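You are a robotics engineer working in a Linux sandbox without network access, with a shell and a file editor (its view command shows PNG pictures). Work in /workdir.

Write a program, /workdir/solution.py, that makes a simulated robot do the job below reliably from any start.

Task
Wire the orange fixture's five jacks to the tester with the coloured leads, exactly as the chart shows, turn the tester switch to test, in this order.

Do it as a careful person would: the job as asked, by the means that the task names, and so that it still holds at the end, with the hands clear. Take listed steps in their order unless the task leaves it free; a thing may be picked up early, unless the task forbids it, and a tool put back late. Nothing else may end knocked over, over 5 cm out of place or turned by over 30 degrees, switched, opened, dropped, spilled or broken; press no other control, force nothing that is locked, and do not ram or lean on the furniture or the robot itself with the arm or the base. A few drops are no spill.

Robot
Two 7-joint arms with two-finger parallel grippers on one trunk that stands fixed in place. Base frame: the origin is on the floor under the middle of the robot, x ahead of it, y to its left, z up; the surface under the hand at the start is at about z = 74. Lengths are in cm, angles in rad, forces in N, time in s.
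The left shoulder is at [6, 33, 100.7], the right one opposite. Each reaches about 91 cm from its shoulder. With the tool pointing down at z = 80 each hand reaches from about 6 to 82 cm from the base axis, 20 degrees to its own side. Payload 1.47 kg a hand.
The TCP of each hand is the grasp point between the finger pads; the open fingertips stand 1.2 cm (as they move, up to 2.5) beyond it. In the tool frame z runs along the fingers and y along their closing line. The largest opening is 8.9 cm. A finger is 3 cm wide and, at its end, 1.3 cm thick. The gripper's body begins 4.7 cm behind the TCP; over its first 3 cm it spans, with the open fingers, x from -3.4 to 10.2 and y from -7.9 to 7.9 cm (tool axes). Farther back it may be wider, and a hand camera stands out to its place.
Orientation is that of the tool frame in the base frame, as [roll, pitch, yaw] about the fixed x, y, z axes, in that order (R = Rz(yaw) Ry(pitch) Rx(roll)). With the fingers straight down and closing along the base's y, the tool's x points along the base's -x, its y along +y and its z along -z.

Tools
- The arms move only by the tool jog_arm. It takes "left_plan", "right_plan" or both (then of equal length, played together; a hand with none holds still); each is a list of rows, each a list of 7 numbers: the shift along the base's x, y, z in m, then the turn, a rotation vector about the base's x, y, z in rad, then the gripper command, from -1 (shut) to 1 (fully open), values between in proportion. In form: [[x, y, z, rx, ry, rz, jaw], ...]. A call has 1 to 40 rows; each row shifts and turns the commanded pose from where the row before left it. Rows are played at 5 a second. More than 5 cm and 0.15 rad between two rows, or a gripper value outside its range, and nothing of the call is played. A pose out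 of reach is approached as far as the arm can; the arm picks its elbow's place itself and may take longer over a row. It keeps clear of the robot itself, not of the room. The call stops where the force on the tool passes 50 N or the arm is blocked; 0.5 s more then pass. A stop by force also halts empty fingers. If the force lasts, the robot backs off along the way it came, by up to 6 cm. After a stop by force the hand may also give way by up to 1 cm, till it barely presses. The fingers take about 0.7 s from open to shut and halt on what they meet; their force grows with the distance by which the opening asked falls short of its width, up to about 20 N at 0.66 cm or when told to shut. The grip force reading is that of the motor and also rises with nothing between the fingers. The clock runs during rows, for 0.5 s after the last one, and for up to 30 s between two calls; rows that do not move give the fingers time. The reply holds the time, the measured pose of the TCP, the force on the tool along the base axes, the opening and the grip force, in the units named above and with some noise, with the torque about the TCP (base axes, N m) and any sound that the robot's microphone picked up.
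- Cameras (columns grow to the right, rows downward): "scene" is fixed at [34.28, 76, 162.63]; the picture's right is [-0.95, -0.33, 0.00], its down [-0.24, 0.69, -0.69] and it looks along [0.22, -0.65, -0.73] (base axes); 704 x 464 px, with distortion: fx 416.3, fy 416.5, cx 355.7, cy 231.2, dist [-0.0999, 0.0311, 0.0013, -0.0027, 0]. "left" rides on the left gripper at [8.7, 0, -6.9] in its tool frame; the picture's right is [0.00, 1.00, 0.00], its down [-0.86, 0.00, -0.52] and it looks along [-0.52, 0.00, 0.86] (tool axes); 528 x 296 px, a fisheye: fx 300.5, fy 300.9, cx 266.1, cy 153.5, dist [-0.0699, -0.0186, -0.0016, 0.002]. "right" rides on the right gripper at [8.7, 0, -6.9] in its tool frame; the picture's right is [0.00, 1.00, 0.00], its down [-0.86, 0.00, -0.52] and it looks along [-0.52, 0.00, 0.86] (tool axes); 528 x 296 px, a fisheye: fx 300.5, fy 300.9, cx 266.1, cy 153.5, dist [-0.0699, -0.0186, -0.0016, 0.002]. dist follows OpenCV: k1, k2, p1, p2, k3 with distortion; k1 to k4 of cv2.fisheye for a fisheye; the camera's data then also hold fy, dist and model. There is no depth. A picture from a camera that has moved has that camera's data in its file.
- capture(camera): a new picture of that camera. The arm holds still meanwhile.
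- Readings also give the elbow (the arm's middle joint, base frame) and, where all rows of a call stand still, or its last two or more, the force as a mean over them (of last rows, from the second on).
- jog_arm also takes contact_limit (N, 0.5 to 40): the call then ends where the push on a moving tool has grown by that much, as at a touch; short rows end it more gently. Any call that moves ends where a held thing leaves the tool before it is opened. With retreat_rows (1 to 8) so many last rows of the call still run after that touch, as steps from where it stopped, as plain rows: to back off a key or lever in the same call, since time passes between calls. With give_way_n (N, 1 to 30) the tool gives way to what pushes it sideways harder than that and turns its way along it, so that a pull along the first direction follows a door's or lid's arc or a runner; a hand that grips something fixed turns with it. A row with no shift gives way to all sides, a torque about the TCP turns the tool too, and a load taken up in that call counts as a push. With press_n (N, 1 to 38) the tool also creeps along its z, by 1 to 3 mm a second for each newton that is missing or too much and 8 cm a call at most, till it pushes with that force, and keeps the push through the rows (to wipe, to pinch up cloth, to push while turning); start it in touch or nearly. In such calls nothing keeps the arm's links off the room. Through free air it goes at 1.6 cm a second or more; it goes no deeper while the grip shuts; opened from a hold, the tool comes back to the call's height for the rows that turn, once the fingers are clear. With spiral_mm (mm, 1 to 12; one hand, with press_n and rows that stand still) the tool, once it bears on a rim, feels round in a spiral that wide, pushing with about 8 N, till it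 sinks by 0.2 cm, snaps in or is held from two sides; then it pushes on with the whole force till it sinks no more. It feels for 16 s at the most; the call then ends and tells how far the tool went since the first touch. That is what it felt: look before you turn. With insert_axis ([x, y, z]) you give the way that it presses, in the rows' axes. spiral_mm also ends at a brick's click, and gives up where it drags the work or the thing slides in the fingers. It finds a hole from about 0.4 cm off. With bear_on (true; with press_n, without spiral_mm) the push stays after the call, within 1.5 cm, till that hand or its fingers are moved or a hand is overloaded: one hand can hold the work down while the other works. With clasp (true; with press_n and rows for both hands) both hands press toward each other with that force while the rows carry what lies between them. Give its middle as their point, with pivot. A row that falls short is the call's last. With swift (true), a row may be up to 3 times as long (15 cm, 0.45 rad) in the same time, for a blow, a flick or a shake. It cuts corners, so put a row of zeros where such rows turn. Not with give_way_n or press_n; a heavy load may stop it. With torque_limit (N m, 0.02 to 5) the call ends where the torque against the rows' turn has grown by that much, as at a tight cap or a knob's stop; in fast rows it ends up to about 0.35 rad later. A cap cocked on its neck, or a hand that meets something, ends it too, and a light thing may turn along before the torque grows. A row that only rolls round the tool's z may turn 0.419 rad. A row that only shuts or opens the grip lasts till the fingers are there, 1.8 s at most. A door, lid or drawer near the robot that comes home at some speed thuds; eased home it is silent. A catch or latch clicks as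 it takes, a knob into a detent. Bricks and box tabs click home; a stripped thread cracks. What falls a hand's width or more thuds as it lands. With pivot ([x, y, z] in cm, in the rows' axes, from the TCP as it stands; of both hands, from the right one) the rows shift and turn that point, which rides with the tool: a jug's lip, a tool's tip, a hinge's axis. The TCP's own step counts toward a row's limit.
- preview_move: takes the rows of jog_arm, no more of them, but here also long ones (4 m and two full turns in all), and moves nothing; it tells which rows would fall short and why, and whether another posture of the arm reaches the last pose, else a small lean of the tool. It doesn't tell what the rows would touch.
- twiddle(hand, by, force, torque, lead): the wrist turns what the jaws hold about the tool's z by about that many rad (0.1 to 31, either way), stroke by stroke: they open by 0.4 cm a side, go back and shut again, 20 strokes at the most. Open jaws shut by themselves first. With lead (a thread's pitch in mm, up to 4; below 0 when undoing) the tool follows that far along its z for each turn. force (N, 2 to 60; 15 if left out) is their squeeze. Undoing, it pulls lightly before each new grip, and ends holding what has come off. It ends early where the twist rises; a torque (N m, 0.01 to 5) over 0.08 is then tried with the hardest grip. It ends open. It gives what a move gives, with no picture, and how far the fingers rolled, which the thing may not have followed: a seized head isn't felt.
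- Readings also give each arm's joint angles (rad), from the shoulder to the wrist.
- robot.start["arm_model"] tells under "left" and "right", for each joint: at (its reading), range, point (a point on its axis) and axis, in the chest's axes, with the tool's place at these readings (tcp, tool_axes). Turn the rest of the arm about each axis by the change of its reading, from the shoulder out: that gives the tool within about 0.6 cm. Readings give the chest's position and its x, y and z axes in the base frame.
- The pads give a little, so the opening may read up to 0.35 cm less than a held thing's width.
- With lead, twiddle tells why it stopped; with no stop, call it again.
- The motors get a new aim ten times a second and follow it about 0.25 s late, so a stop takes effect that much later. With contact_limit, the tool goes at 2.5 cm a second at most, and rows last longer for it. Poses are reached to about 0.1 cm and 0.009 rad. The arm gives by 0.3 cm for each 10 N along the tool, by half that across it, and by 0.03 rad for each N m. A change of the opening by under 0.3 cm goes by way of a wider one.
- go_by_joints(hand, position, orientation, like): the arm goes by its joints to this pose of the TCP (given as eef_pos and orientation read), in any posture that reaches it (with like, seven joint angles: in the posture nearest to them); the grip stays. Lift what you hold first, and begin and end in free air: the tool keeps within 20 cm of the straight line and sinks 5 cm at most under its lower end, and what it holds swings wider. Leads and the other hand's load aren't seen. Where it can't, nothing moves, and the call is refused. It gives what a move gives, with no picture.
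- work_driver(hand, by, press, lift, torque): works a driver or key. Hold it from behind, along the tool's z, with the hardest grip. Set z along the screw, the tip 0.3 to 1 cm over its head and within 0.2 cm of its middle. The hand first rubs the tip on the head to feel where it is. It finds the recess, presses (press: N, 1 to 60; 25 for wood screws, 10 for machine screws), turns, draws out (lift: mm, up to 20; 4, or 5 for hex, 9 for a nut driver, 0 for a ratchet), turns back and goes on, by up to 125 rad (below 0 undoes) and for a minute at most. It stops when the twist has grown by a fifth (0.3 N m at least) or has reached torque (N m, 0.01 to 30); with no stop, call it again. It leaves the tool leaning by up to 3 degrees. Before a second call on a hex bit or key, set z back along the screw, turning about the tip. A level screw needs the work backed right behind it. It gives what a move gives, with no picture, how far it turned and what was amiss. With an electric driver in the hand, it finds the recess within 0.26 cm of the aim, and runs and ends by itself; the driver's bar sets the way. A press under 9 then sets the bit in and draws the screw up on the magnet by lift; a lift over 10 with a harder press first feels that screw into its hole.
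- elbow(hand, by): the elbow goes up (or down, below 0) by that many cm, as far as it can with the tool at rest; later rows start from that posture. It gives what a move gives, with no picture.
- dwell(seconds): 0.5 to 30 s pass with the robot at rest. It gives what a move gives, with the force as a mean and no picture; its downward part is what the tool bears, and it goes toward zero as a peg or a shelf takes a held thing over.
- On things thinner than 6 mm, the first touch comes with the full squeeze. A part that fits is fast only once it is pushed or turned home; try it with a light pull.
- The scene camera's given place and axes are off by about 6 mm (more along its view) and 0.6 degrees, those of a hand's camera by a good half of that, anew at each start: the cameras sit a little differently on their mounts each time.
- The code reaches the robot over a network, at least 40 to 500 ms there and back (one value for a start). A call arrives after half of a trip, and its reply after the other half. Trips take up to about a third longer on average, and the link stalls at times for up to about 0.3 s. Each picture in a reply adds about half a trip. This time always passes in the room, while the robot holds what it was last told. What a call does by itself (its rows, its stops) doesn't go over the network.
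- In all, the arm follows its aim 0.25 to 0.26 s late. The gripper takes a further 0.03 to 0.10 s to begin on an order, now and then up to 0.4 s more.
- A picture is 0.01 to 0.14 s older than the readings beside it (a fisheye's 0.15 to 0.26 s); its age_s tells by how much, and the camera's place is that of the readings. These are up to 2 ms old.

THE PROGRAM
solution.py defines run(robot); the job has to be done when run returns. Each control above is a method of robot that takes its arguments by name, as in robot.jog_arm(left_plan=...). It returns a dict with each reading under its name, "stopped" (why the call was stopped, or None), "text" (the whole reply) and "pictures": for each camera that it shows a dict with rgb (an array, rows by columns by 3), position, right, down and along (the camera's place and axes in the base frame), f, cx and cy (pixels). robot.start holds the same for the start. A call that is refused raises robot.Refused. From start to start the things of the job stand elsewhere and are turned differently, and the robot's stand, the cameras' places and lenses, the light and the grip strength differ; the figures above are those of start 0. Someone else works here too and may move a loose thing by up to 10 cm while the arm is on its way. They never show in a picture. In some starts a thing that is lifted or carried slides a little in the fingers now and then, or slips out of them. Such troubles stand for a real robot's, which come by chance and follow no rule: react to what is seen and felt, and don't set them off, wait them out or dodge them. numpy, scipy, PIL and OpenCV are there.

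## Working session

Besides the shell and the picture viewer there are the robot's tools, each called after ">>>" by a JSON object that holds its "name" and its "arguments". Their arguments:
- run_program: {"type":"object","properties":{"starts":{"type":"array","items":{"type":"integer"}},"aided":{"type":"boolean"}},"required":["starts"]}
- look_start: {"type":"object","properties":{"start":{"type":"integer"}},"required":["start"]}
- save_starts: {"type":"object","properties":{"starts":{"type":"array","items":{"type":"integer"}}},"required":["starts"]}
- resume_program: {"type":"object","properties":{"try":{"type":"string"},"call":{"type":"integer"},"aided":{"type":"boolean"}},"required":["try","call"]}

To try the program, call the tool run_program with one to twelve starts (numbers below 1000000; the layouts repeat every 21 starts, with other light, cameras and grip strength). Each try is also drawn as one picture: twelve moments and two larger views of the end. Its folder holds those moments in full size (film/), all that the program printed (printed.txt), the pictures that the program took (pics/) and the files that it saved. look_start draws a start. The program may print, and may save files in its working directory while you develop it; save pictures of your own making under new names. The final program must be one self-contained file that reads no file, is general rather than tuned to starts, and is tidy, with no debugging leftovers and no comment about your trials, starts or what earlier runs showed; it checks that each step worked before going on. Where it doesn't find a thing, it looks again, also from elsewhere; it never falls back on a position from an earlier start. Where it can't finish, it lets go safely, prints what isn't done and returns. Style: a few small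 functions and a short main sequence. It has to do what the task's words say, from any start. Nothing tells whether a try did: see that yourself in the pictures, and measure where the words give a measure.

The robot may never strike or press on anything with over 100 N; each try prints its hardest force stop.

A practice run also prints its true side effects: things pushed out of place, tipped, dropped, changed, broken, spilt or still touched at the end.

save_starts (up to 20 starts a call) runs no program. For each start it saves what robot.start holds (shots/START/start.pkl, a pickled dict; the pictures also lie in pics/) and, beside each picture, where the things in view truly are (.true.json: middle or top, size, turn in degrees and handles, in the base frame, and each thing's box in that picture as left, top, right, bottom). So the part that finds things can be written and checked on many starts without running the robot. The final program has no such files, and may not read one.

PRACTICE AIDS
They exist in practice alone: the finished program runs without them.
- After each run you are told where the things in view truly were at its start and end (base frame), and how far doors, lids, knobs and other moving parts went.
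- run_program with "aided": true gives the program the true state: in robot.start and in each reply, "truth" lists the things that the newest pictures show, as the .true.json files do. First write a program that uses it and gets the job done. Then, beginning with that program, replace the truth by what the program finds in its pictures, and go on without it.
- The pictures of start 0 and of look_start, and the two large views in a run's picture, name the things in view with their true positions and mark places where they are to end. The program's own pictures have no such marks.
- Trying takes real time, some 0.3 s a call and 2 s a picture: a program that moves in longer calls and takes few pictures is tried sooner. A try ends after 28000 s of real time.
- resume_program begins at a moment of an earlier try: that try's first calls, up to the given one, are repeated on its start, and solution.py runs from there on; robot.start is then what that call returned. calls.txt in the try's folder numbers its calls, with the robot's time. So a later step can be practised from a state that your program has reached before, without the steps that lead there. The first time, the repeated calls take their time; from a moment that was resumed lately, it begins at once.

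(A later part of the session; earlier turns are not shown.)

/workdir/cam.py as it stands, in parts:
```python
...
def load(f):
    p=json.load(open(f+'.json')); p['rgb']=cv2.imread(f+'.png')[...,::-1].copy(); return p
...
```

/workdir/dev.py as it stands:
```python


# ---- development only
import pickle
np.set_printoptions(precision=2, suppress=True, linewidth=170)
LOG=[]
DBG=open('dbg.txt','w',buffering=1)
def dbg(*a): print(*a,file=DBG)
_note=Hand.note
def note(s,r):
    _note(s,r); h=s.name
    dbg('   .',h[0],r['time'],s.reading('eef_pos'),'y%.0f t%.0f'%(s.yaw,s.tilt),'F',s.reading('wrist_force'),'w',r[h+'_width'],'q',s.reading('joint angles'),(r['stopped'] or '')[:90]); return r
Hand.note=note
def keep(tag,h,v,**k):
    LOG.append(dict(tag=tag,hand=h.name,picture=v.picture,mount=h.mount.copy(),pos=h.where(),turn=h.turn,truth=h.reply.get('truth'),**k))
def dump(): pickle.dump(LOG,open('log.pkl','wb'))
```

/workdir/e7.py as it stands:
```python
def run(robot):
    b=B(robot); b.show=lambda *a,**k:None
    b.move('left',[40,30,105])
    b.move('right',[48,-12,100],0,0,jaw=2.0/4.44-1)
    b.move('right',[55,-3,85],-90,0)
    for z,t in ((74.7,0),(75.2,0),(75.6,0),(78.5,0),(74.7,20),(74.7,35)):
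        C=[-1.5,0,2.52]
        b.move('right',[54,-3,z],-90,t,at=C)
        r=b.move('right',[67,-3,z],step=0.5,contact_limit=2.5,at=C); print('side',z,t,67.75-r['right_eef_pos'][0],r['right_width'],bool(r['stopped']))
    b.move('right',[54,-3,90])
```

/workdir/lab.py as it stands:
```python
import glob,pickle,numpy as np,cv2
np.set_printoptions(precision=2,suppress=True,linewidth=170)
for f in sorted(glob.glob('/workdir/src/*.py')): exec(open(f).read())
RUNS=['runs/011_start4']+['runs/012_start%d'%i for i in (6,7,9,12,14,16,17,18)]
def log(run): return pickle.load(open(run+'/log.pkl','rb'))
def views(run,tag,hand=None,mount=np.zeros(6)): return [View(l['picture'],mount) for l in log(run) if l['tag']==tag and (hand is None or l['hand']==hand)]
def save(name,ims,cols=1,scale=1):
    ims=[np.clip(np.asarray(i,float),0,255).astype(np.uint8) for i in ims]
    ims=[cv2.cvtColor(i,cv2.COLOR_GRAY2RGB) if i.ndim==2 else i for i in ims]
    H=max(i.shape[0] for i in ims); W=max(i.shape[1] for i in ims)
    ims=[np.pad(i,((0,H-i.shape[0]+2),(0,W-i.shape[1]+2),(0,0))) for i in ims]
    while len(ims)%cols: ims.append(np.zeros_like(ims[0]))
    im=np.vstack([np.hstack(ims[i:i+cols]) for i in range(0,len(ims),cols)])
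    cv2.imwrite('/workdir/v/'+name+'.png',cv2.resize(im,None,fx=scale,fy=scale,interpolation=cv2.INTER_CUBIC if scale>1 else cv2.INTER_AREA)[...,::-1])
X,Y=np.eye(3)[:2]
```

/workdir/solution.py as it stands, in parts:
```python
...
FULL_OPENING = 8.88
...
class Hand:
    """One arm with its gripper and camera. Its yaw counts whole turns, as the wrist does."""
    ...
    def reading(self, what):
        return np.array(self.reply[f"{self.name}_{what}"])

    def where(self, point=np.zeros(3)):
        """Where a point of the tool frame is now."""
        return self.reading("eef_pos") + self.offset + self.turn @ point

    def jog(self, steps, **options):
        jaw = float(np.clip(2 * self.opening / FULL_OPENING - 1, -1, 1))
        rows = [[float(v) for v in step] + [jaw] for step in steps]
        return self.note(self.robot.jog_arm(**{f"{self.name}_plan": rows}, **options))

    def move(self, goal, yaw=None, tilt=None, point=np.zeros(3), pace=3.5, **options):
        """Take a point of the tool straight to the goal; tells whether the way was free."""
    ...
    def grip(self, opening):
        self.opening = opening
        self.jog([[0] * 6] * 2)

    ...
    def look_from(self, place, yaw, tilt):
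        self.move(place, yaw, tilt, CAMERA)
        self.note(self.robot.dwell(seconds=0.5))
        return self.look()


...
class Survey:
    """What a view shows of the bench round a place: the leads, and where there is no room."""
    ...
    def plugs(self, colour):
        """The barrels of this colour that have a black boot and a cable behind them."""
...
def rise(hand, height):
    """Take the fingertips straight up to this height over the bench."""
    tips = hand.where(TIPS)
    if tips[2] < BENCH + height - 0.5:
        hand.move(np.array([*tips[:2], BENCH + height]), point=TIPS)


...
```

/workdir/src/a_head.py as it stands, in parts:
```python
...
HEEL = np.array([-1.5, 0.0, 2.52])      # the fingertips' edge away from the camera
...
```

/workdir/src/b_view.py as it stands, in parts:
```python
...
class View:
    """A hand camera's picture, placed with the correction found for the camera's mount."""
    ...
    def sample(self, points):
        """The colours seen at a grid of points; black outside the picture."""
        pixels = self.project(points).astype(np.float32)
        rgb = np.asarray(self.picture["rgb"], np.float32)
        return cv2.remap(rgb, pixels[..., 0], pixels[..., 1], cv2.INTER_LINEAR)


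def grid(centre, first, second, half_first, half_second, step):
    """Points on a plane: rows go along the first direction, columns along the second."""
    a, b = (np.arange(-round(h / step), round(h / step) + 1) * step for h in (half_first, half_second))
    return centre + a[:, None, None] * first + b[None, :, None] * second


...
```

View /workdir/v/a.png

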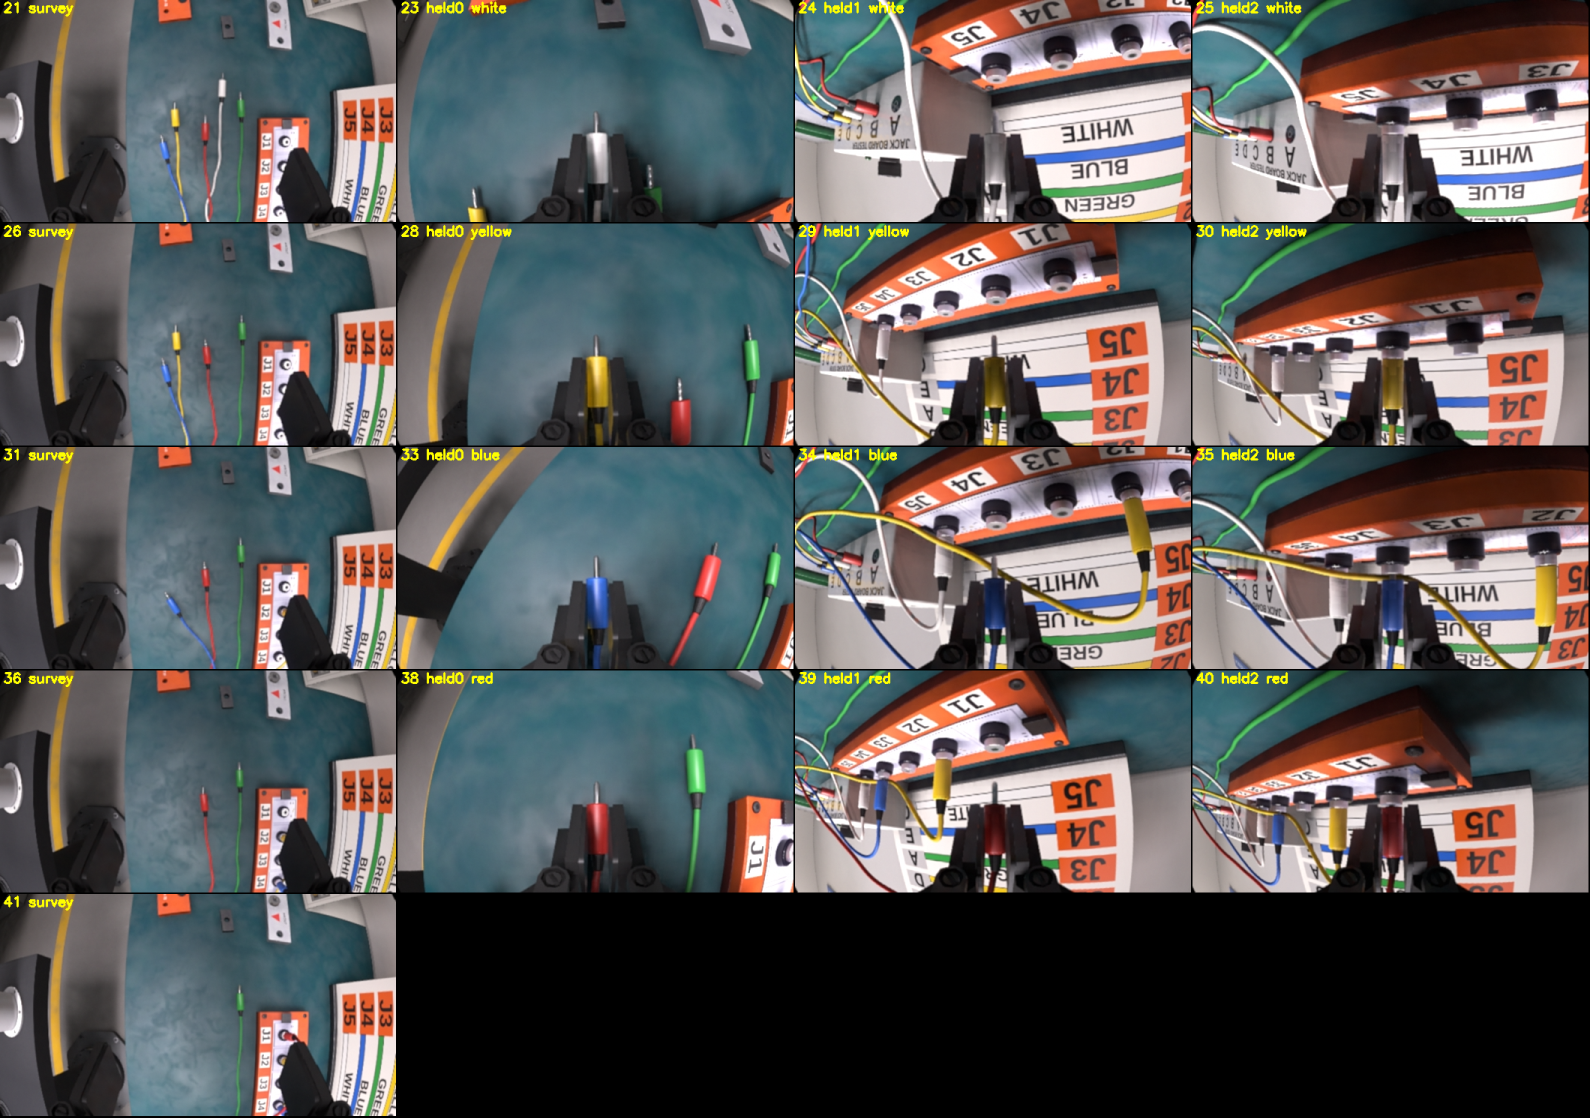

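```bash
cd /workdir && python3 - <<'EOF'
from lab import *
for i,l in enumerate(log('runs/013_start6')):
    if not l['truth']: continue
    print(i,l['tag'],l.get('colour',''),[(t['name'][0],t['centre'],t['tilt']) for t in l['truth'] if 'plug' in t['name'] and t['centre'][2]>76 and (t['centre'][1]>8 or i<21)])
EOF
grep -A32 'AFTER left white' runs/013_start6/dbg.txt | tail -24 | cut -c1-250 | head -14; grep -n press_n runs/013_start6/calls.txt | head -2 | cut -c1-900
```

```text
0 survey  []
1 close red []
2 held0 red []
3 held1 red [('r', [63.0, -2.8, 77.9], 90)]
4 held2 red [('r', [66.4, -2.8, 77.8], 90)]
5 survey  [('r', [66.4, -2.8, 77.8], 90)]
6 close white [('r', [66.4, -2.8, 77.8], 90)]
7 held0 white [('r', [66.4, -2.8, 77.8], 90)]
8 held1 white [('r', [66.4, -2.8, 77.8], 90), ('w', [62.9, -7.0, 77.8], 90)]
9 held2 white [('r', [66.4, -2.8, 77.8], 90), ('w', [66.4, -7.0, 77.8], 90)]
10 survey  [('r', [66.4, -2.8, 77.8], 90), ('w', [66.4, -7.0, 77.8], 90)]
11 close blue [('r', [66.4, -2.8, 77.8], 90), ('w', [66.4, -7.0, 77.8], 90)]
12 held0 blue [('r', [66.4, -2.8, 77.8], 90), ('w', [66.4, -7.0, 77.8], 90)]
13 held1 blue [('r', [66.4, -2.8, 77.8], 90), ('b', [63.0, -15.4, 78.0], 90), ('w', [66.4, -7.0, 77.8], 90)]
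14 held2 blue [('r', [66.4, -2.8, 77.8], 90), ('b', [66.4, -15.4, 77.8], 90), ('w', [66.4, -7.0, 77.8], 90)]
15 survey  [('r', [66.4, -2.8, 77.8], 90), ('b', [66.4, -15.4, 77.8], 90), ('w', [66.4, -7.0, 77.8], 90)]
16 close yellow [('r', [66.4, -2.8, 77.8], 90), ('b', [66.4, -15.4, 77.8], 90), ('w', [66.4, -7.0, 77.8], 90)]
17 held0 yellow [('r', [66.4, -2.8, 77.8], 90), ('b', [66.4, -15.4, 77.8], 90), ('w', [66.4, -7.0, 77.8], 90)]
18 held1 yellow [('r', [66.4, -2.8, 77.8], 90), ('y', [63.0, -11.3, 77.9], 90), ('b', [66.4, -15.4, 77.8], 90), ('w', [66.4, -7.0, 77.8], 90)]
19 held2 yellow [('r', [66.4, -2.8, 77.8], 90), ('y', [66.4, -11.2, 77.8], 89), ('b', [66.4, -15.4, 77.8], 90), ('w', [66.4, -7.0, 77.8], 90)]
20 survey  [('r', [66.4, -2.8, 77.8], 90), ('y', [66.4, -11.1, 77.8], 90), ('b', [66.4, -15.4, 77.8], 90), ('w', [66.4, -7.0, 77.8], 90)]
21 survey  []
22 close white []
23 held0 white []
24 held1 white [('w', [67.0, 12.6, 82.8], 3)]
25 held2 white [('w', [67.1, 12.6, 79.4], 0)]
26 survey  [('w', [67.1, 12.6, 79.4], 0)]
27 close yellow [('w', [67.1, 12.6, 79.4], 0)]
28 held0 yellow [('w', [67.1, 12.6, 79.4], 0)]
29 held1 yellow [('y', [67.1, 25.2, 82.9], 1), ('w', [67.1, 12.6, 79.4], 0)]
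30 held2 yellow [('y', [67.1, 25.2, 79.4], 0), ('w', [67.1, 12.6, 79.4], 0)]
31 survey  [('y', [67.1, 25.2, 79.4], 0), ('w', [67.1, 12.6, 79.4], 0)]
32 close blue [('y', [67.1, 25.2, 79.4], 0), ('w', [67.1, 12.6, 79.4], 0)]
33 held0 blue [('y', [67.1, 25.2, 79.4], 0), ('w', [67.1, 12.6, 79.4], 0)]
34 held1 blue [('y', [67.1, 25.2, 79.4], 0), ('b', [67.0, 16.8, 82.7], 1), ('w', [67.1, 12.6, 79.4], 0)]
35 held2 blue [('y', [67.1, 25.2, 79.4], 0), ('b', [67.1, 16.8, 79.7], 0), ('w', [67.1, 12.6, 79.4], 0)]
36 survey  [('y', [67.1, 25.2, 79.4], 0), ('b', [67.1, 16.8, 79.7], 1), ('w', [67.1, 12.6, 79.4], 0)]
37 close red [('y', [67.1, 25.2, 79.4], 0), ('b', [67.1, 16.8, 79.7], 1), ('w', [67.1, 12.6, 79.4], 0)]
38 held0 red [('y', [67.1, 25.2, 79.4], 0), ('b', [67.1, 16.8, 79.7], 1), ('w', [67.1, 12.6, 79.4], 0)]
39 held1 red [('r', [67.2, 29.4, 82.9], 1), ('y', [67.1, 25.2, 79.4], 0), ('b', [67.1, 16.8, 79.7], 1), ('w', [67.1, 12.6, 79.4], 0)]
40 held2 red [('r', [67.2, 29.5, 79.5], 3), ('y', [67.1, 25.2, 79.4], 0), ('b', [67.1, 16.8, 79.7], 1), ('w', [67.1, 12.6, 79.4], 0)]
41 survey  [('r', [67.1, 29.4, 79.6], 1), ('y', [67.1, 25.2, 79.4], 0), ('b', [67.1, 16.8, 79.7], 1), ('w', [67.1, 12.6, 79.4], 0)]
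left_elbow: [18.0, 12.18, 11
   . l 230.1 [65.11 13.79 81.  ] y149 t-49 F [ 0.2  0.2 -0.1] w 2.62 q [ 1.24  0.83 -1.01  2.06  2.25  0.67  1.26] 
   . l 231.2 [61.25 16.14 84.93] y150 t-49 F [0.3 0.6 0.4] w 2.62 q [ 1.38  0.64 -1.14  2.23  2.17  0.62  1.22] 
   . l 232.0 [61.27 16.08 87.58] y150 t-49 F [-0.7  0.8 -0.6] w 2.62 q [ 1.43  0.56 -1.18  2.23  2.09  0.56  1.26] 
   . l 235.5 [ 53.01  30.2  102.02] y90 t31 F [-0.1  0.2  0.1] w 8.91 q [ 1.61  0.69 -1.64  1.87  0.16  1.31  1.48] 
   . l 236.6 [ 53.05  30.15 101.99] y90 t31 F [0.3 0.1 0.4] w 8.91 q [ 1.61  0.69 -1.64  1.87  0.16  1.31  1.48] 
PLUGS [('blue', [47.3, 27.8], 105, np.float64(0.92)), ('green', [60.1, 35.0], 93, inf), ('yellow', [49.1, 33.4], 94, np.float64(0.0)), ('red', [54.2, 31.0], 97, np.float64(0.0))]
   . l 238.6 [49.37 29.48 89.1 ] y94 t31 F [-0.1 -0.7  0.7] w 8.91 q [ 1.65  0.79 -1.5   2.16  0.29  1.06  1.62] 
   . l 239.6 [49.36 29.44 89.07] y94 t31 F [-0.4  1.1  0.5] w 8.91 q [ 1.65  0.79 -1.5   2.17  0.29  1.05  1.61] 
   . l 240.9 [49.15 31.59 85.87] y94 t45 F [ 0.8  0.  -0.2] w 1.94 q [ 1.59  0.98 -1.38  2.17  0.24  1.02  1.7 ] 
   . l 244.0 [49.44 31.7  79.41] y94 t45 F [-0.3 -0.2 -0.4] w 1.94 q [ 1.5   1.04 -1.22  2.17  0.31  0.9   1.74] 
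   . l 245.8 [49.06 31.64 76.89] y94 t45 F [-0.6  0.6  0.9] w 1.94 q [ 1.48  1.07 -1.16  2.17  0.34  0.86  1.75] 
heel err [-0.16 -0.   -0.  ]
   . l 247.3 [49.06 31.62 76.89] y94 t45 F [ 0.3 -1.1  0.1] w 1.23 q [ 1.48  1.07 -1.16  2.16  0.34  0.87  1.76] 
```

```bash
cd /workdir && tail -18 runs/013_start6/calls.txt | cut -c1-200; grep -n "jog_arm" runs/013_start6/calls.txt | awk '{print}' | sed -n '1,3p' | cut -c1-200
```

```text
218 314.0 s jog_arm
219 314.1 s capture
220 314.9 s jog_arm
221 316.0 s jog_arm
222 319.6 s jog_arm
223 321.0 s jog_arm
224 322.0 s dwell
225 322.1 s capture
226 323.3 s jog_arm
227 334.4 s jog_arm
228 334.4 s capture
229 335.6 s jog_arm
230 336.8 s jog_arm
231 337.5 s jog_arm
232 340.9 s jog_arm
233 342.0 s dwell
234 342.0 s capture
235 344.0 s jog_arm
1:1 1.4 s jog_arm
4:4 5.2 s jog_arm
5:5 7.0 s jog_arm
```

```bash
cd /workdir && cat > x1.py <<'EOF'
def run(robot):
    L=Hand(robot,'left',150); L.opening=0
    def T(tag):
        r=robot.capture(camera='left'); t=[(t['centre'],t['tilt']) for t in r['truth'] if t['name']=='red plug' and t['centre'][1]>8]
        print(tag,t,L.where(),'%.1f'%L.tilt,L.reading('wrist_force'),(L.reply['stopped'] or '')[:400])
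    T('start')
    L.jog([[0]*6]*8,press_n=25,insert_axis=[0,0,-1]); T('press25')
    print(L.reply['text'][-500:])
    for i in range(8):
        L.jog([[0,0,0.002,0,0,0]]+[[0]*6]*2); T('pull')
    for i in range(10):
        L.jog([[0,0,-0.002,0,0,0]]+[[0]*6]*2); T('push')
    L.grip(2.6); T('open')
EOF
cat src/*.py dev.py x1.py > solution.py
```

```text
(no output)
```

>>> {"name": "resume_program", "arguments": {"try": "013_start6", "call": 228, "aided": true}}

```text
start 6: the program ran to its end; ended at 357 s after 41 calls; force stops 1, the hardest at 50 N; side effects: none; picture: runs/014_start6/film.png
truly, at the start (base frame, cm): red test lead middle [52.3, 5.5, 74.2]; red plug middle [52.3, 31.4, 74.6], turned -177.0 degrees; red plug middle [52.3, -20.4, 74.6], turned -1.0 degrees; yellow test lead middle [49.7, 19.0, 74.2]; yellow plug middle [48.6, 44.9, 74.6], turned -177.0 degrees; yellow plug middle [50.7, -6.9, 74.6], turned -1.0 degrees; green test lead middle [61.0, 9.2, 74.2]; green plug middle [60.1, 35.1, 74.6], turned 2.0 degrees; green plug middle [61.9, -16.7, 74.6], turned -178.0 degrees; blue test lead middle [47.8, 10.7, 74.2]; blue plug middle [46.7, 36.6, 74.6], turned 2.0 degrees; blue plug middle [48.9, -15.2, 74.6], turned 2.0 degrees; white test lead middle [57.2, 13.5, 74.2]; white plug middle [56.9, 39.4, 74.6], turned 0.0 degrees; white plug middle [57.6, -12.3, 74.6], turned 1.0 degrees; tester switch middle [72.8, -7.0, 83.7], turned to 0.0 degrees (shut 0.0, open 90.0)
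truly, at the end (base frame, cm): red test lead middle [61.0, 12.3, 80.6]; red plug middle [67.1, 29.4, 79.4], turned 163.0 degrees; red plug middle [66.4, -2.8, 77.8], turned 89.0 degrees; yellow test lead middle [62.7, 6.8, 78.1]; yellow plug middle [67.1, 25.2, 79.4], turned -38.0 degrees; yellow plug middle [66.4, -11.2, 77.8], turned 91.0 degrees; green test lead middle [61.0, 9.2, 74.2]; green plug middle [60.1, 35.1, 74.6], turned 2.0 degrees; green plug middle [61.9, -16.7, 74.6], turned -178.0 degrees; blue test lead middle [61.7, -0.1, 79.5]; blue plug middle [67.1, 16.8, 79.7], turned -23.0 degrees; blue plug middle [66.4, -15.4, 77.8], turned 93.0 degrees; white test lead middle [60.3, 4.5, 77.3]; white plug middle [67.1, 12.6, 79.4], turned -21.0 degrees; white plug middle [66.4, -7.0, 77.8], turned 91.0 degrees; tester switch middle [72.8, -7.0, 83.7], turned to 0.0 degrees (shut 0.0, open 90.0)
truly, parts that move: tester switch turns from 0 (shut) to 90 (open) degrees: 0 at the start, 0 to 0 on the way, 0 at the end
start [([67.1, 29.4, 79.4], 1)] [65.19 30.59 81.09] -50.0 [0.2 0.1 0.1] 
press25 [([67.2, 29.4, 79.4], 3)] [65.4  30.49 80.53] -51.8 [-8.  -1.8 22.8] 
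53, -36.16, 103.02]
right_orientation: [-3.084, -0.194, -1.566]
right_wrist_force: [0.5, -0.8, -0.3]
right_mean force: [0.05, -0.12, 0.2]
right_torque: [0.0, 0.02, -0.02]
right_width: 8.86
right_grip_force: 0.0
right_joint angles: [0.51, -0.579, -0.372, 2.361, -0.415, 1.328, 1.854]
right_elbow: [-3.47, -40.41, 127.84]
left joints allow a turn about the tool's z of: [4.887, -2.269]
chest position: [-0.08, -0.01, 100.69]
chest axes: [[1.0, 0.0, 0.0007], [0.0, 1.0, 0.0003], [-0.0007, -0.0003, 1.0]]
pull [([67.2, 29.4, 79.4], 3)] [65.41 30.48 80.54] -51.6 [-7.7 -1.2 20.3] 
pull [([67.2, 29.4, 79.4], 3)] [65.41 30.48 80.55] -51.4 [-6.1 -1.  16.6] 
pull [([67.2, 29.4, 79.4], 3)] [65.41 30.47 80.56] -51.3 [-4.  -1.5 12.6] 
pull [([67.2, 29.4, 79.4], 3)] [65.41 30.47 80.56] -51.1 [-2.6 -2.   9.5] 
pull [([67.2, 29.4, 79.4], 3)] [65.41 30.46 80.57] -50.9 [-0.7 -1.3  7.7] 
pull [([67.2, 29.4, 79.4], 3)] [65.4  30.46 80.58] -50.7 [ 0.2 -0.7  5.5] 
pull [([67.2, 29.4, 79.4], 3)] [65.42 30.46 80.58] -50.5 [ 2.2 -1.4  2.4] 
pull [([67.2, 29.4, 79.4], 2)] [65.41 30.45 80.59] -50.3 [ 4.4 -1.9 -0.6] 
push [([67.2, 29.4, 79.4], 2)] [65.41 30.46 80.58] -50.3 [ 2.8 -1.8  0.9] 
push [([67.2, 29.4, 79.4], 2)] [65.41 30.47 80.58] -50.5 [ 0.  -1.6  3.9] 
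push [([67.2, 29.4, 79.4], 2)] [65.4  30.48 80.57] -50.6 [-0.6 -2.7  7.6] 
push [([67.2, 29.4, 79.4], 2)] [65.4  30.49 80.56] -50.8 [-2.7 -2.8 11.7] 
push [([67.1, 29.4, 79.4], 2)] [65.39 30.49 80.55] -50.9 [-4.7 -2.2 11.5] 
push [([67.1, 29.4, 79.4], 1)] [65.38 30.5  80.54] -51.2 [-7.1 -3.1 18.8] 
push [([67.1, 29.4, 79.4], 1)] [65.38 30.51 80.53] -51.4 [-9.1 -1.9 20.4] 
push [([67.2, 29.4, 79.4], 2)] [65.39 30.51 80.51] -51.7 [-10.1  -2.   23.7] 
push [([67.2, 29.4, 79.4], 2)] [65.4  30.5  80.48] -51.9 [-7.9 -3.2 24.5] 
push [([67.1, 29.5, 79.4], 1)] [65.45 30.48 79.96] -51.4 [ 2.1 -0.7  0.7] stopped in row 3 (left hand): the force on the tool passed its limit at 50 N (the readings are from after the stop); the commanded pose is now the measured one
open [([67.1, 29.4, 79.4], 0)] [65.44 30.48 79.96] -51.4 [ 0.4 -0.8  0.6]
```

```bash
cd /workdir
cat > x1.py <<'EOF'
def run(robot):
    L=Hand(robot,'left',150); L.opening=0
    def T(tag):
        t=[(t['centre'][2],t['tilt']) for t in L.reply['truth'] if t['name']=='white plug' and t['centre'][1]>8]
        r=robot.capture(camera='left'); t=[(t['centre'][2],t['tilt']) for t in r['truth'] if t['name']=='white plug' and t['centre'][1]>8]
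        print(tag,t,'%.2f'%L.where()[2],L.reading('mean force') if 'left_mean force' in L.reply else '',(L.reply['stopped'] or '')[:40],[l for l in L.reply['text'].split('\n') if 'sound' in l or 'click' in l])
    T('start')
    for i in range(10):
        L.jog([[0,0,0.0015,0,0,0]]+[[0]*6]*3); T('pull')
    for i in range(13):
        L.jog([[0,0,-0.0015,0,0,0]]+[[0]*6]*3); T('push')
        if L.reading('wrist_force')[2]>15: break
    L.grip(2.6); T('open')
EOF
cat src/*.py dev.py x1.py > solution.py; grep -n ' 228.8 s' runs/013_start6/calls.txt
```

```text
158:158 228.8 s jog_arm
```

>>> {"name": "resume_program", "arguments": {"try": "013_start6", "call": 158, "aided": true}}

```text
start 6: the program ran to its end; ended at 267 s after 49 calls; force stops 0; side effects: none; picture: runs/015_start6/film.png
truly, at the start (base frame, cm): red test lead middle [52.3, 5.5, 74.2]; red plug middle [52.3, 31.4, 74.6], turned -177.0 degrees; red plug middle [52.3, -20.4, 74.6], turned -1.0 degrees; yellow test lead middle [49.7, 19.0, 74.2]; yellow plug middle [48.6, 44.9, 74.6], turned -177.0 degrees; yellow plug middle [50.7, -6.9, 74.6], turned -1.0 degrees; green test lead middle [61.0, 9.2, 74.2]; green plug middle [60.1, 35.1, 74.6], turned 2.0 degrees; green plug middle [61.9, -16.7, 74.6], turned -178.0 degrees; blue test lead middle [47.8, 10.7, 74.2]; blue plug middle [46.7, 36.6, 74.6], turned 2.0 degrees; blue plug middle [48.9, -15.2, 74.6], turned 2.0 degrees; white test lead middle [57.2, 13.5, 74.2]; white plug middle [56.9, 39.4, 74.6], turned 0.0 degrees; white plug middle [57.6, -12.3, 74.6], turned 1.0 degrees; tester switch middle [72.8, -7.0, 83.7], turned to 0.0 degrees (shut 0.0, open 90.0)
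truly, at the end (base frame, cm): red test lead middle [56.2, 7.8, 74.9]; red plug middle [54.2, 31.2, 74.6], turned -175.0 degrees; red plug middle [66.4, -2.8, 77.8], turned 90.0 degrees; yellow test lead middle [53.6, 8.1, 75.2]; yellow plug middle [49.1, 33.3, 74.6], turned -176.0 degrees; yellow plug middle [66.4, -11.2, 77.8], turned 90.0 degrees; green test lead middle [61.0, 9.2, 74.2]; green plug middle [60.1, 35.1, 74.6], turned 2.0 degrees; green plug middle [61.9, -16.7, 74.6], turned -178.0 degrees; blue test lead middle [53.5, 3.0, 75.1]; blue plug middle [47.3, 27.9, 74.6], turned 14.0 degrees; blue plug middle [66.4, -15.4, 77.8], turned 93.0 degrees; white test lead middle [60.8, 5.1, 77.7]; white plug middle [67.1, 12.6, 79.4], turned -21.0 degrees; white plug middle [66.4, -7.0, 77.8], turned 91.0 degrees; tester switch middle [72.8, -7.0, 83.7], turned to 0.0 degrees (shut 0.0, open 90.0)
truly, parts that move: tester switch turns from 0 (shut) to 90 (open) degrees: 0 at the start, 0 to 0 on the way, 0 at the end
start [(79.4, 0)] 80.71 [-0.38 -0.44  5.47] stopped in row 5 (left hand): it sank an []
pull [(79.4, 1)] 80.72 [ 0.74 -0.23 -1.99]  []
pull [(79.4, 1)] 80.76 [ 0.96 -0.06 -7.79]  []
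pull [(79.6, 1)] 80.90 [-0.73  0.67 -8.19]  []
pull [(80.1, 2)] 81.40 [-0.92  0.42 -1.21]  []
pull [(80.1, 1)] 81.40 [ 2.47 -0.29  1.01]  []
pull [(80.1, 0)] 81.42 [ 3.03  0.24 -1.67]  []
pull [(80.2, 0)] 81.54 [ 1.06 -0.05 -2.63]  []
pull [(80.5, 0)] 81.84 [-0.55  0.31  0.15]  []
pull [(80.7, 0)] 82.00 [ 0.13 -0.14 -0.72]  []
pull [(80.8, 0)] 82.14 [ 0.19 -0.15 -0.29]  []
push [(80.7, 0)] 82.01 [ 0.14 -0.09 -0.22]  []
push [(80.6, 0)] 81.92 [-0.17  0.2   0.02]  []
push [(80.5, 0)] 81.78 [-0.24 -0.01  1.89]  []
push [(80.4, 0)] 81.68 [-0.23  0.03  2.82]  []
push [(80.1, 0)] 81.47 [-0.06  0.1   2.83]  []
push [(80.1, 0)] 81.38 [-0.15  0.18  3.23]  []
push [(80.0, 1)] 81.35 [-0.83  0.22  3.91]  []
push [(79.9, 1)] 81.26 [-2.18 -0.13  6.61]  []
push [(79.9, 1)] 81.22 [-2.89  0.03  7.55]  []
push [(79.9, 1)] 81.16 [-3.16  0.04  8.94]  []
push [(79.8, 2)] 81.11 [-2.04  0.03 10.15]  []
push [(79.6, 2)] 80.91 [-0.73 -0.28  8.63]  []
push [(79.4, 2)] 80.69 [-1.95 -0.34  8.72]  []
open [(79.4, 1)] 80.68 [0.   0.16 0.31]  []
```

```bash
cd /workdir
cat > t10.py <<'EOF'
from lab import *
ims=[]
for i,l in enumerate(log('runs/013_start6')):
    if not l['tag'].startswith('held'): continue
    v=View(l['picture'],l['mount']); t=45 if l['hand']=='left' else 15
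    ax=np.array([np.cos(np.radians(t)),0,np.sin(np.radians(t))]); up=np.array([ax[2],0,-ax[0]])
    mid=HEEL+ax*(0.85 if t==45 else 1.9)+up*0.52
    P=l['pos']+l['turn']@mid; A=l['turn']@ax
    im=v.sample(grid(P,-A,l['turn'][:,1],5,1.3,0.025))
    im=255*(im/255)**0.6
    for d in (-1.4,1.4,-2.8,2.4): im[int((5+d)/0.025),:12]=(255,0,255)
    ims.append(im)
save('a',ims,12)
EOF
python3 t10.py
```

```text
(no output)
```

View /workdir/v/a.png

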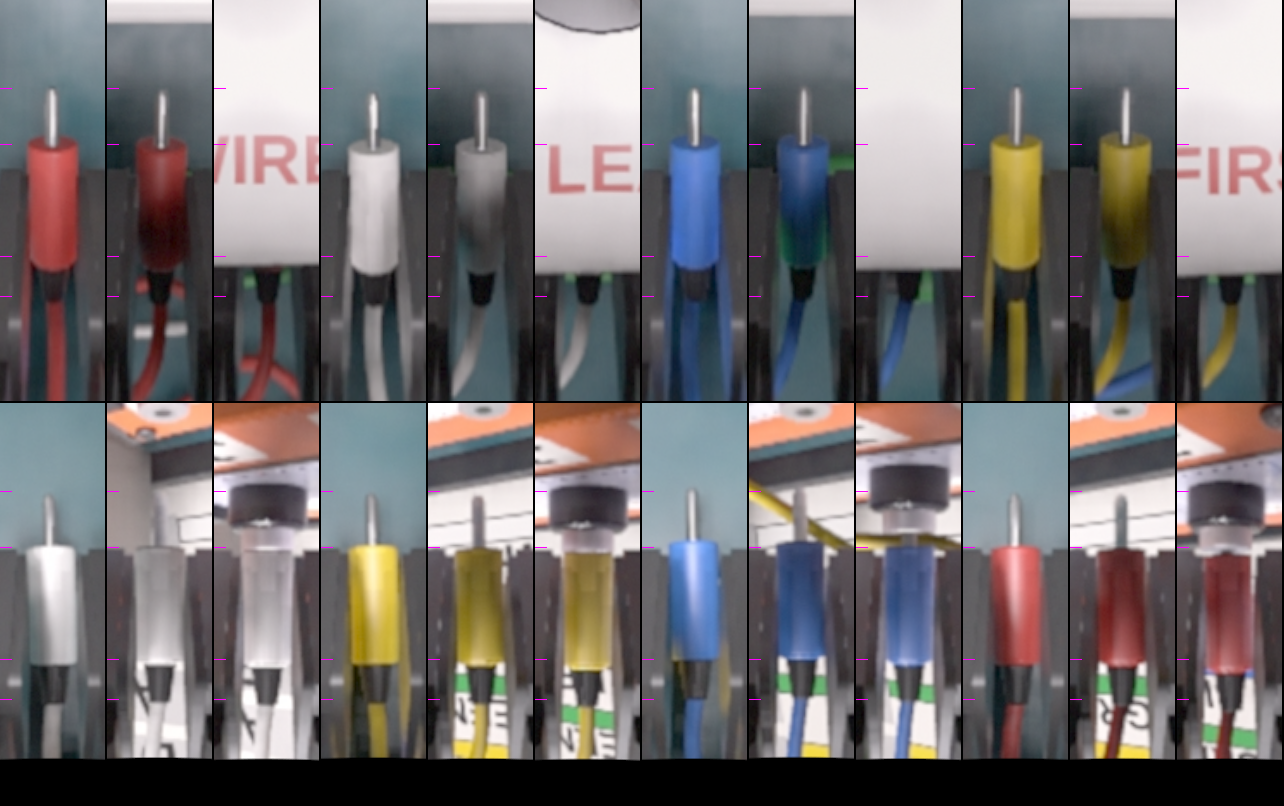

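```bash
cd /workdir && cat > x1.py <<'EOF'
def run(robot):
    R=Hand(robot,'right',180)
    T=[t for t in robot.start['truth'] if 'plug' in t['name'] and t['centre'][1]<5]
    t=max(T,key=lambda t:t['centre'][0]); c=t['name'].split()[0]; print(c,t['centre'])
    R.move(np.array([45,-15,104.]),0,20)
    def look(tag):
        R.opening=FULL_OPENING
        v=R.look_from(np.array([56,-8,104.]),0,25); keep(tag,R,v)
        r=robot.capture(camera='right'); P=[t for t in r['truth'] if t['name']==c+' plug' and t['centre'][1]<8]; print(tag,[(p['centre'],p['yaw']) for p in P]); 
        S=Survey(v,[],np.array([58,-8]),12,20); return S
    def drag(heel,top,d,tilt):
        R.opening=0
        R.move(heel*[1,1,0]+[-3,0,86],0,tilt,HEEL); R.move(heel*[1,1,0]+[0,0,77],0,tilt,HEEL,contact_limit=5)
        R.move(heel*[1,1,0]+[0,0,top-0.5],0,tilt,HEEL,pace=0.3,contact_limit=2); print('touch',R.where(HEEL))
        R.jog([[0]*6]*4+[[-d/1500,0,0,0,0,0]]*15,press_n=3,insert_axis=[0,0,-1]); print('end',R.where(HEEL),R.tilt,R.reading('wrist_force'),R.reply['stopped'])
        keep('d',R,R.look()); rise(R,12)
    S=look('d'); p=max(S.plugs(c),key=lambda p:-p.middle[1])
    drag(np.array([min(p.middle[0]-0.3,67.6-3.3),p.middle[1],0]),75.0,5,12)
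    S=look('d'); p=max(S.plugs(c),key=lambda p:-p.middle[1])
    y=p.middle[1]+7; col=S.points[:,0,0]; m=S.leads[c][:,int((y-S.points[0,0,1])/0.1)]; x=np.median(col[(m>0)&(col<66)]); print('cable',x,y)
    drag(np.array([x-0.4,y,0]),74.3,6,12)
    look('d'); dump()
EOF
cat src/*.py dev.py x1.py > solution.py
```

```text
(no output)
```

>>> {"name": "run_program", "arguments": {"starts": [12,14,17], "aided": true}}

```text
start 12: the program ran to its end; ended at 55 s after 26 calls; force stops 0; side effects: none; picture: runs/016_start12/film.png
truly, at the start (base frame, cm): red test lead middle [52.6, 10.2, 74.2]; red plug middle [52.6, 36.1, 74.6], turned -177.0 degrees; red plug middle [52.6, -15.7, 74.6], turned -2.0 degrees; yellow test lead middle [43.7, 11.5, 74.2]; yellow plug middle [43.0, 37.4, 74.6], turned -178.0 degrees; yellow plug middle [44.5, -14.4, 74.6], turned -8.0 degrees; green test lead middle [62.0, 12.4, 74.2]; green plug middle [62.6, 38.3, 74.6], turned 0.0 degrees; green plug middle [60.8, -13.5, 74.6], turned 175.0 degrees; blue test lead middle [47.9, 10.9, 74.2]; blue plug middle [46.1, 36.7, 74.6], turned 4.0 degrees; blue plug middle [49.6, -14.9, 74.6], turned 3.0 degrees; white test lead middle [61.7, 14.0, 74.3]; white plug middle [57.1, 39.5, 74.6], turned 10.0 degrees; white plug middle [66.6, -11.4, 74.6], turned -170.0 degrees; tester switch middle [72.8, -7.0, 83.7], turned to 0.0 degrees (shut 0.0, open 90.0)
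truly, at the end (base frame, cm): red test lead middle [52.6, 10.2, 74.2]; red plug middle [52.6, 36.1, 74.6], turned -177.0 degrees; red plug middle [52.6, -15.7, 74.6], turned -2.0 degrees; yellow test lead middle [43.7, 11.5, 74.2]; yellow plug middle [43.0, 37.4, 74.6], turned -178.0 degrees; yellow plug middle [44.5, -14.4, 74.6], turned -8.0 degrees; green test lead middle [60.8, 12.3, 74.2]; green plug middle [62.7, 38.1, 74.6], turned 0.0 degrees; green plug middle [58.5, -13.2, 74.6], turned -171.0 degrees; blue test lead middle [47.9, 10.9, 74.2]; blue plug middle [46.1, 36.7, 74.6], turned 4.0 degrees; blue plug middle [49.6, -14.9, 74.6], turned 3.0 degrees; white test lead middle [61.7, 14.0, 74.3]; white plug middle [57.1, 39.5, 74.6], turned 9.0 degrees; white plug middle [66.5, -11.4, 74.6], turned -169.0 degrees; tester switch middle [72.8, -7.0, 83.7], turned to 0.0 degrees (shut 0.0, open 90.0)
truly, parts that move: tester switch turns from 0 (shut) to 90 (open) degrees: 0 at the start, 0 to 0 on the way, 0 at the end
white [66.6, -11.4, 74.6]
d [([66.6, -11.4, 74.6], -170.0)]
touch [ 64.36 -10.87  74.73]
end [ 59.63 -10.97  73.91] 12.37588837482578 [ 3.9 -1.1  4.4] None
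d [([66.5, -11.4, 74.6], -169.0)]
cable 64.6 -4.0345916748046875
touch [64.3  -3.97 74.24]
end [58.37 -4.07 73.93] 11.917522138721123 [3.4 0.6 3.2] None
d [([66.5, -11.4, 74.6], -169.0)]

start 14: the program ran to its end; ended at 45 s after 26 calls; force stops 0; side effects: none; picture: runs/016_start14/film.png
truly, at the start (base frame, cm): red test lead middle [60.8, 16.7, 74.2]; red plug middle [56.3, 42.1, 74.6], turned -167.0 degrees; red plug middle [65.8, -8.7, 74.6], turned -167.0 degrees; yellow test lead middle [49.8, 19.2, 74.2]; yellow plug middle [49.0, 45.0, 74.6], turned -179.0 degrees; yellow plug middle [48.2, -6.2, 74.6], turned -14.0 degrees; green test lead middle [62.7, 6.4, 74.3]; green plug middle [60.5, 32.1, 74.6], turned -170.0 degrees; green plug middle [65.3, -19.3, 74.6], turned 5.0 degrees; blue test lead middle [47.5, 4.3, 74.3]; blue plug middle [52.2, 29.1, 74.6], turned -34.0 degrees; blue plug middle [46.8, -21.4, 74.6], turned 177.0 degrees; white test lead middle [52.4, 3.5, 74.2]; white plug middle [54.6, 29.3, 74.6], turned -5.0 degrees; white plug middle [50.1, -22.3, 74.6], turned -42.0 degrees; tester switch middle [72.8, -7.0, 83.7], turned to 0.0 degrees (shut 0.0, open 90.0)
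truly, at the end (base frame, cm): red test lead middle [60.8, 16.7, 74.2]; red plug middle [56.3, 42.1, 74.6], turned 9.0 degrees; red plug middle [65.8, -8.7, 74.6], turned -167.0 degrees; yellow test lead middle [49.8, 19.2, 74.2]; yellow plug middle [49.0, 45.0, 74.6], turned -179.0 degrees; yellow plug middle [48.2, -6.2, 74.6], turned -14.0 degrees; green test lead middle [59.9, 6.5, 74.3]; green plug middle [60.5, 32.1, 74.6], turned -174.0 degrees; green plug middle [65.1, -18.0, 74.6], turned 26.0 degrees; blue test lead middle [47.5, 4.3, 74.3]; blue plug middle [52.2, 29.1, 74.6], turned -34.0 degrees; blue plug middle [46.8, -21.4, 74.6], turned 177.0 degrees; white test lead middle [52.4, 3.5, 74.2]; white plug middle [54.6, 29.3, 74.6], turned -5.0 degrees; white plug middle [50.1, -22.3, 74.6], turned -42.0 degrees; tester switch middle [72.8, -7.0, 83.7], turned to 0.0 degrees (shut 0.0, open 90.0)
truly, parts that move: tester switch turns from 0 (shut) to 90 (open) degrees: 0 at the start, 0 to 0 on the way, 0 at the end
red [65.8, -8.7, 74.6]
d [([65.8, -8.7, 74.6], -167.0)]
touch [64.26 -8.4  74.89]
end [59.52 -8.4  73.91] 12.37588837482578 [ 2.8 -0.8  3.7] None
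d [([65.8, -8.7, 74.6], -167.0)]
cable 64.35 -1.3935668945312472
touch [64.05 -1.51 74.29]
end [58.35 -1.6  74.17] 12.08940947726037 [ 4.1 -1.3  2.2] None
d [([65.8, -8.7, 74.6], -167.0)]

start 17: the program ran to its end; ended at 44 s after 26 calls; force stops 0; side effects: none; picture: runs/016_start17/film.png
truly, at the start (base frame, cm): red test lead middle [51.1, 7.9, 74.3]; red plug middle [51.9, 33.5, 74.6], turned 176.0 degrees; red plug middle [52.7, -17.8, 74.6], turned -1.0 degrees; yellow test lead middle [54.0, 20.4, 74.4]; yellow plug middle [47.5, 45.2, 74.6], turned 11.0 degrees; yellow plug middle [65.5, -2.6, 74.7], turned -132.0 degrees; green test lead middle [61.2, 5.4, 74.2]; green plug middle [60.6, 31.3, 74.6], turned 0.0 degrees; green plug middle [61.8, -20.5, 74.6], turned -178.0 degrees; blue test lead middle [48.3, 7.3, 74.2]; blue plug middle [46.8, 33.0, 74.6], turned 12.0 degrees; blue plug middle [48.0, -18.6, 74.6], turned -2.0 degrees; white test lead middle [57.8, 7.0, 74.2]; white plug middle [57.3, 32.9, 74.6], turned 1.0 degrees; white plug middle [58.0, -18.9, 74.6], turned -2.0 degrees; tester switch middle [72.8, -7.0, 83.7], turned to 0.0 degrees (shut 0.0, open 90.0)
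truly, at the end (base frame, cm): red test lead middle [51.1, 7.9, 74.3]; red plug middle [51.9, 33.5, 74.6], turned 174.0 degrees; red plug middle [52.7, -17.8, 74.6], turned -1.0 degrees; yellow test lead middle [51.0, 20.0, 74.6]; yellow plug middle [46.4, 45.0, 74.6], turned 9.0 degrees; yellow plug middle [62.9, 0.4, 75.0], turned -111.0 degrees; green test lead middle [61.1, 5.4, 74.2]; green plug middle [60.5, 31.3, 74.6], turned 2.0 degrees; green plug middle [61.7, -20.5, 74.6], turned -179.0 degrees; blue test lead middle [48.3, 7.3, 74.2]; blue plug middle [46.8, 33.0, 74.6], turned 12.0 degrees; blue plug middle [48.0, -18.6, 74.6], turned -2.0 degrees; white test lead middle [56.2, 6.9, 74.2]; white plug middle [57.3, 32.6, 74.6], turned -5.0 degrees; white plug middle [58.0, -18.8, 74.6], turned 0.0 degrees; tester switch middle [72.8, -7.0, 83.7], turned to 0.0 degrees (shut 0.0, open 90.0)
truly, parts that move: tester switch turns from 0 (shut) to 90 (open) degrees: 0 at the start, 0 to 0 on the way, 0 at the end
yellow [65.5, -2.6, 74.7]
d [([65.5, -2.6, 74.7], -132.0)]
touch [64.31 -2.49 75.02]
end [59.39 -2.52 74.08] 12.204001036286535 [ 0.3 -0.1  0.4] None
d [([64.4, -3.1, 74.6], -152.0)]
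cable 61.25 4.202259826660157
touch [60.91  4.21 74.5 ]
end [55.35  4.17 74.26] 12.83425461093044 [ 4.4 -0.3  2.6] None
d [([62.9, 0.4, 75.0], -111.0)]
```

```bash
cd /workdir && python3 - <<'EOF'
from lab import *
ims=[]
for s in (12,14,17):
    L=log('runs/016_start%d'%s)
    for l in L[::2]: ims.append(View(l['picture']).sample(grid(np.array([60,4,74.3]),-X,-Y,10,28,0.11)))
save('a',ims,3)
EOF
```

```text
(no output)
```

View /workdir/v/a.png

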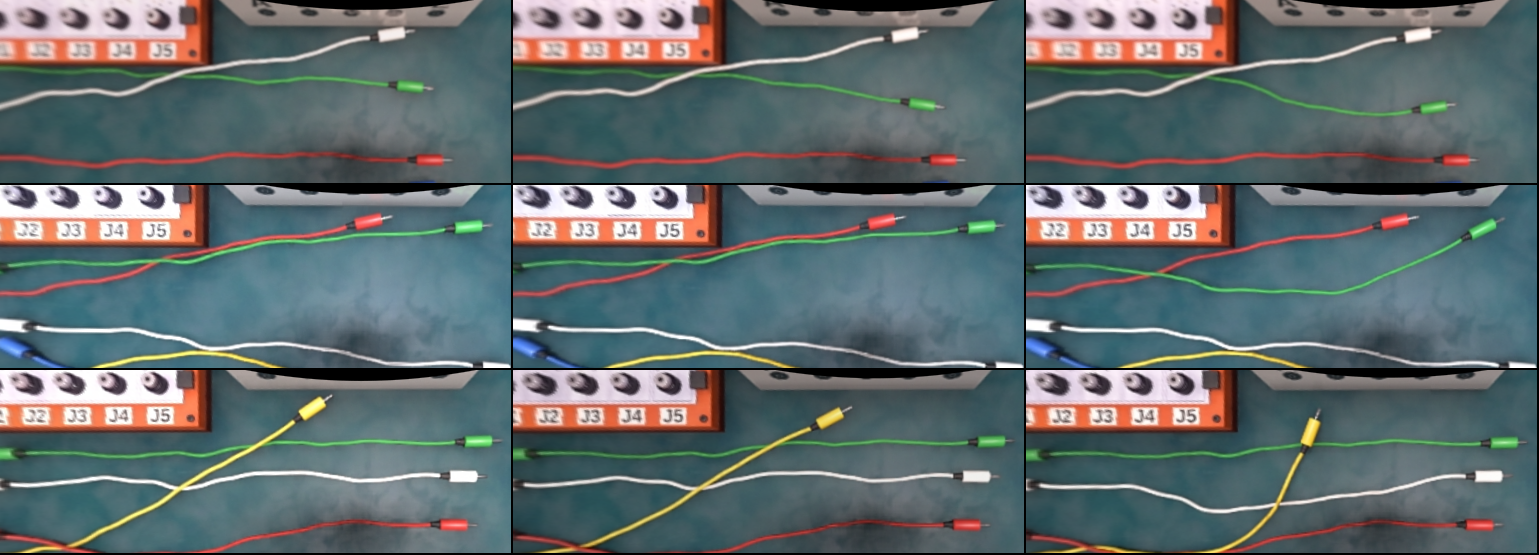

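```bash
cd /workdir
cat > t11.py <<'EOF'
from lab import *
rows=pickle.load(open('rows.pkl','rb'))
ims=[]
r=RUNS[1]; m,y,p,mount=rows[r,'left']
for z in (-2.3,-1.8):
  for v in views(r,'J',mount=mount)[2:4]:
    im=v.sample(grid(m+[0,0,z],-X,-Y,7,15,0.05))
    for u in (-5,5): im[int((7-u)/0.05),::4]=(0,255,0)
    for w in (-12.5,12.5): im[::4,int((15-w)/0.05)]=(0,255,0)
    ims.append(im)
r='runs/013_start6'; L=log(r)
m,y,p,mount=rows[RUNS[1],'right']
for v in views(RUNS[1],'T',mount=mount)[2:4]:
    im=v.sample(grid(m+[5,0,4.7],-X,-Y,7,15,0.05))
    for u in (-5,5): im[int((7-u)/0.05),::4]=(0,255,0)
    for w in (-11.2,11.2): im[::4,int((15-w)/0.05)]=(0,255,0)
    ims.append(im)
save('a',ims,2)
EOF
python3 t11.py; grep -n -i -B2 -A12 "knob\|switch" e7.py | head -40; python3 -c "
import pickle;S=pickle.load(open('shots/0/start.pkl','rb'));print(S['arm_model']['left']['range'],S['arm_model']['right']['range'])"
```

```text
[[-3.05433, 3.05433], [-2.02458, 2.05949], [-3.05433, 3.05433], [-0.05236, 3.15905], [-3.05433, 3.05433], [-1.65806, 3.10669], [-3.05433, 3.05433]] [[-3.05433, 3.05433], [-2.02458, 2.05949], [-3.05433, 3.05433], [-0.05236, 3.15905], [-3.05433, 3.05433], [-1.65806, 3.10669], [-3.05433, 3.05433]]
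```

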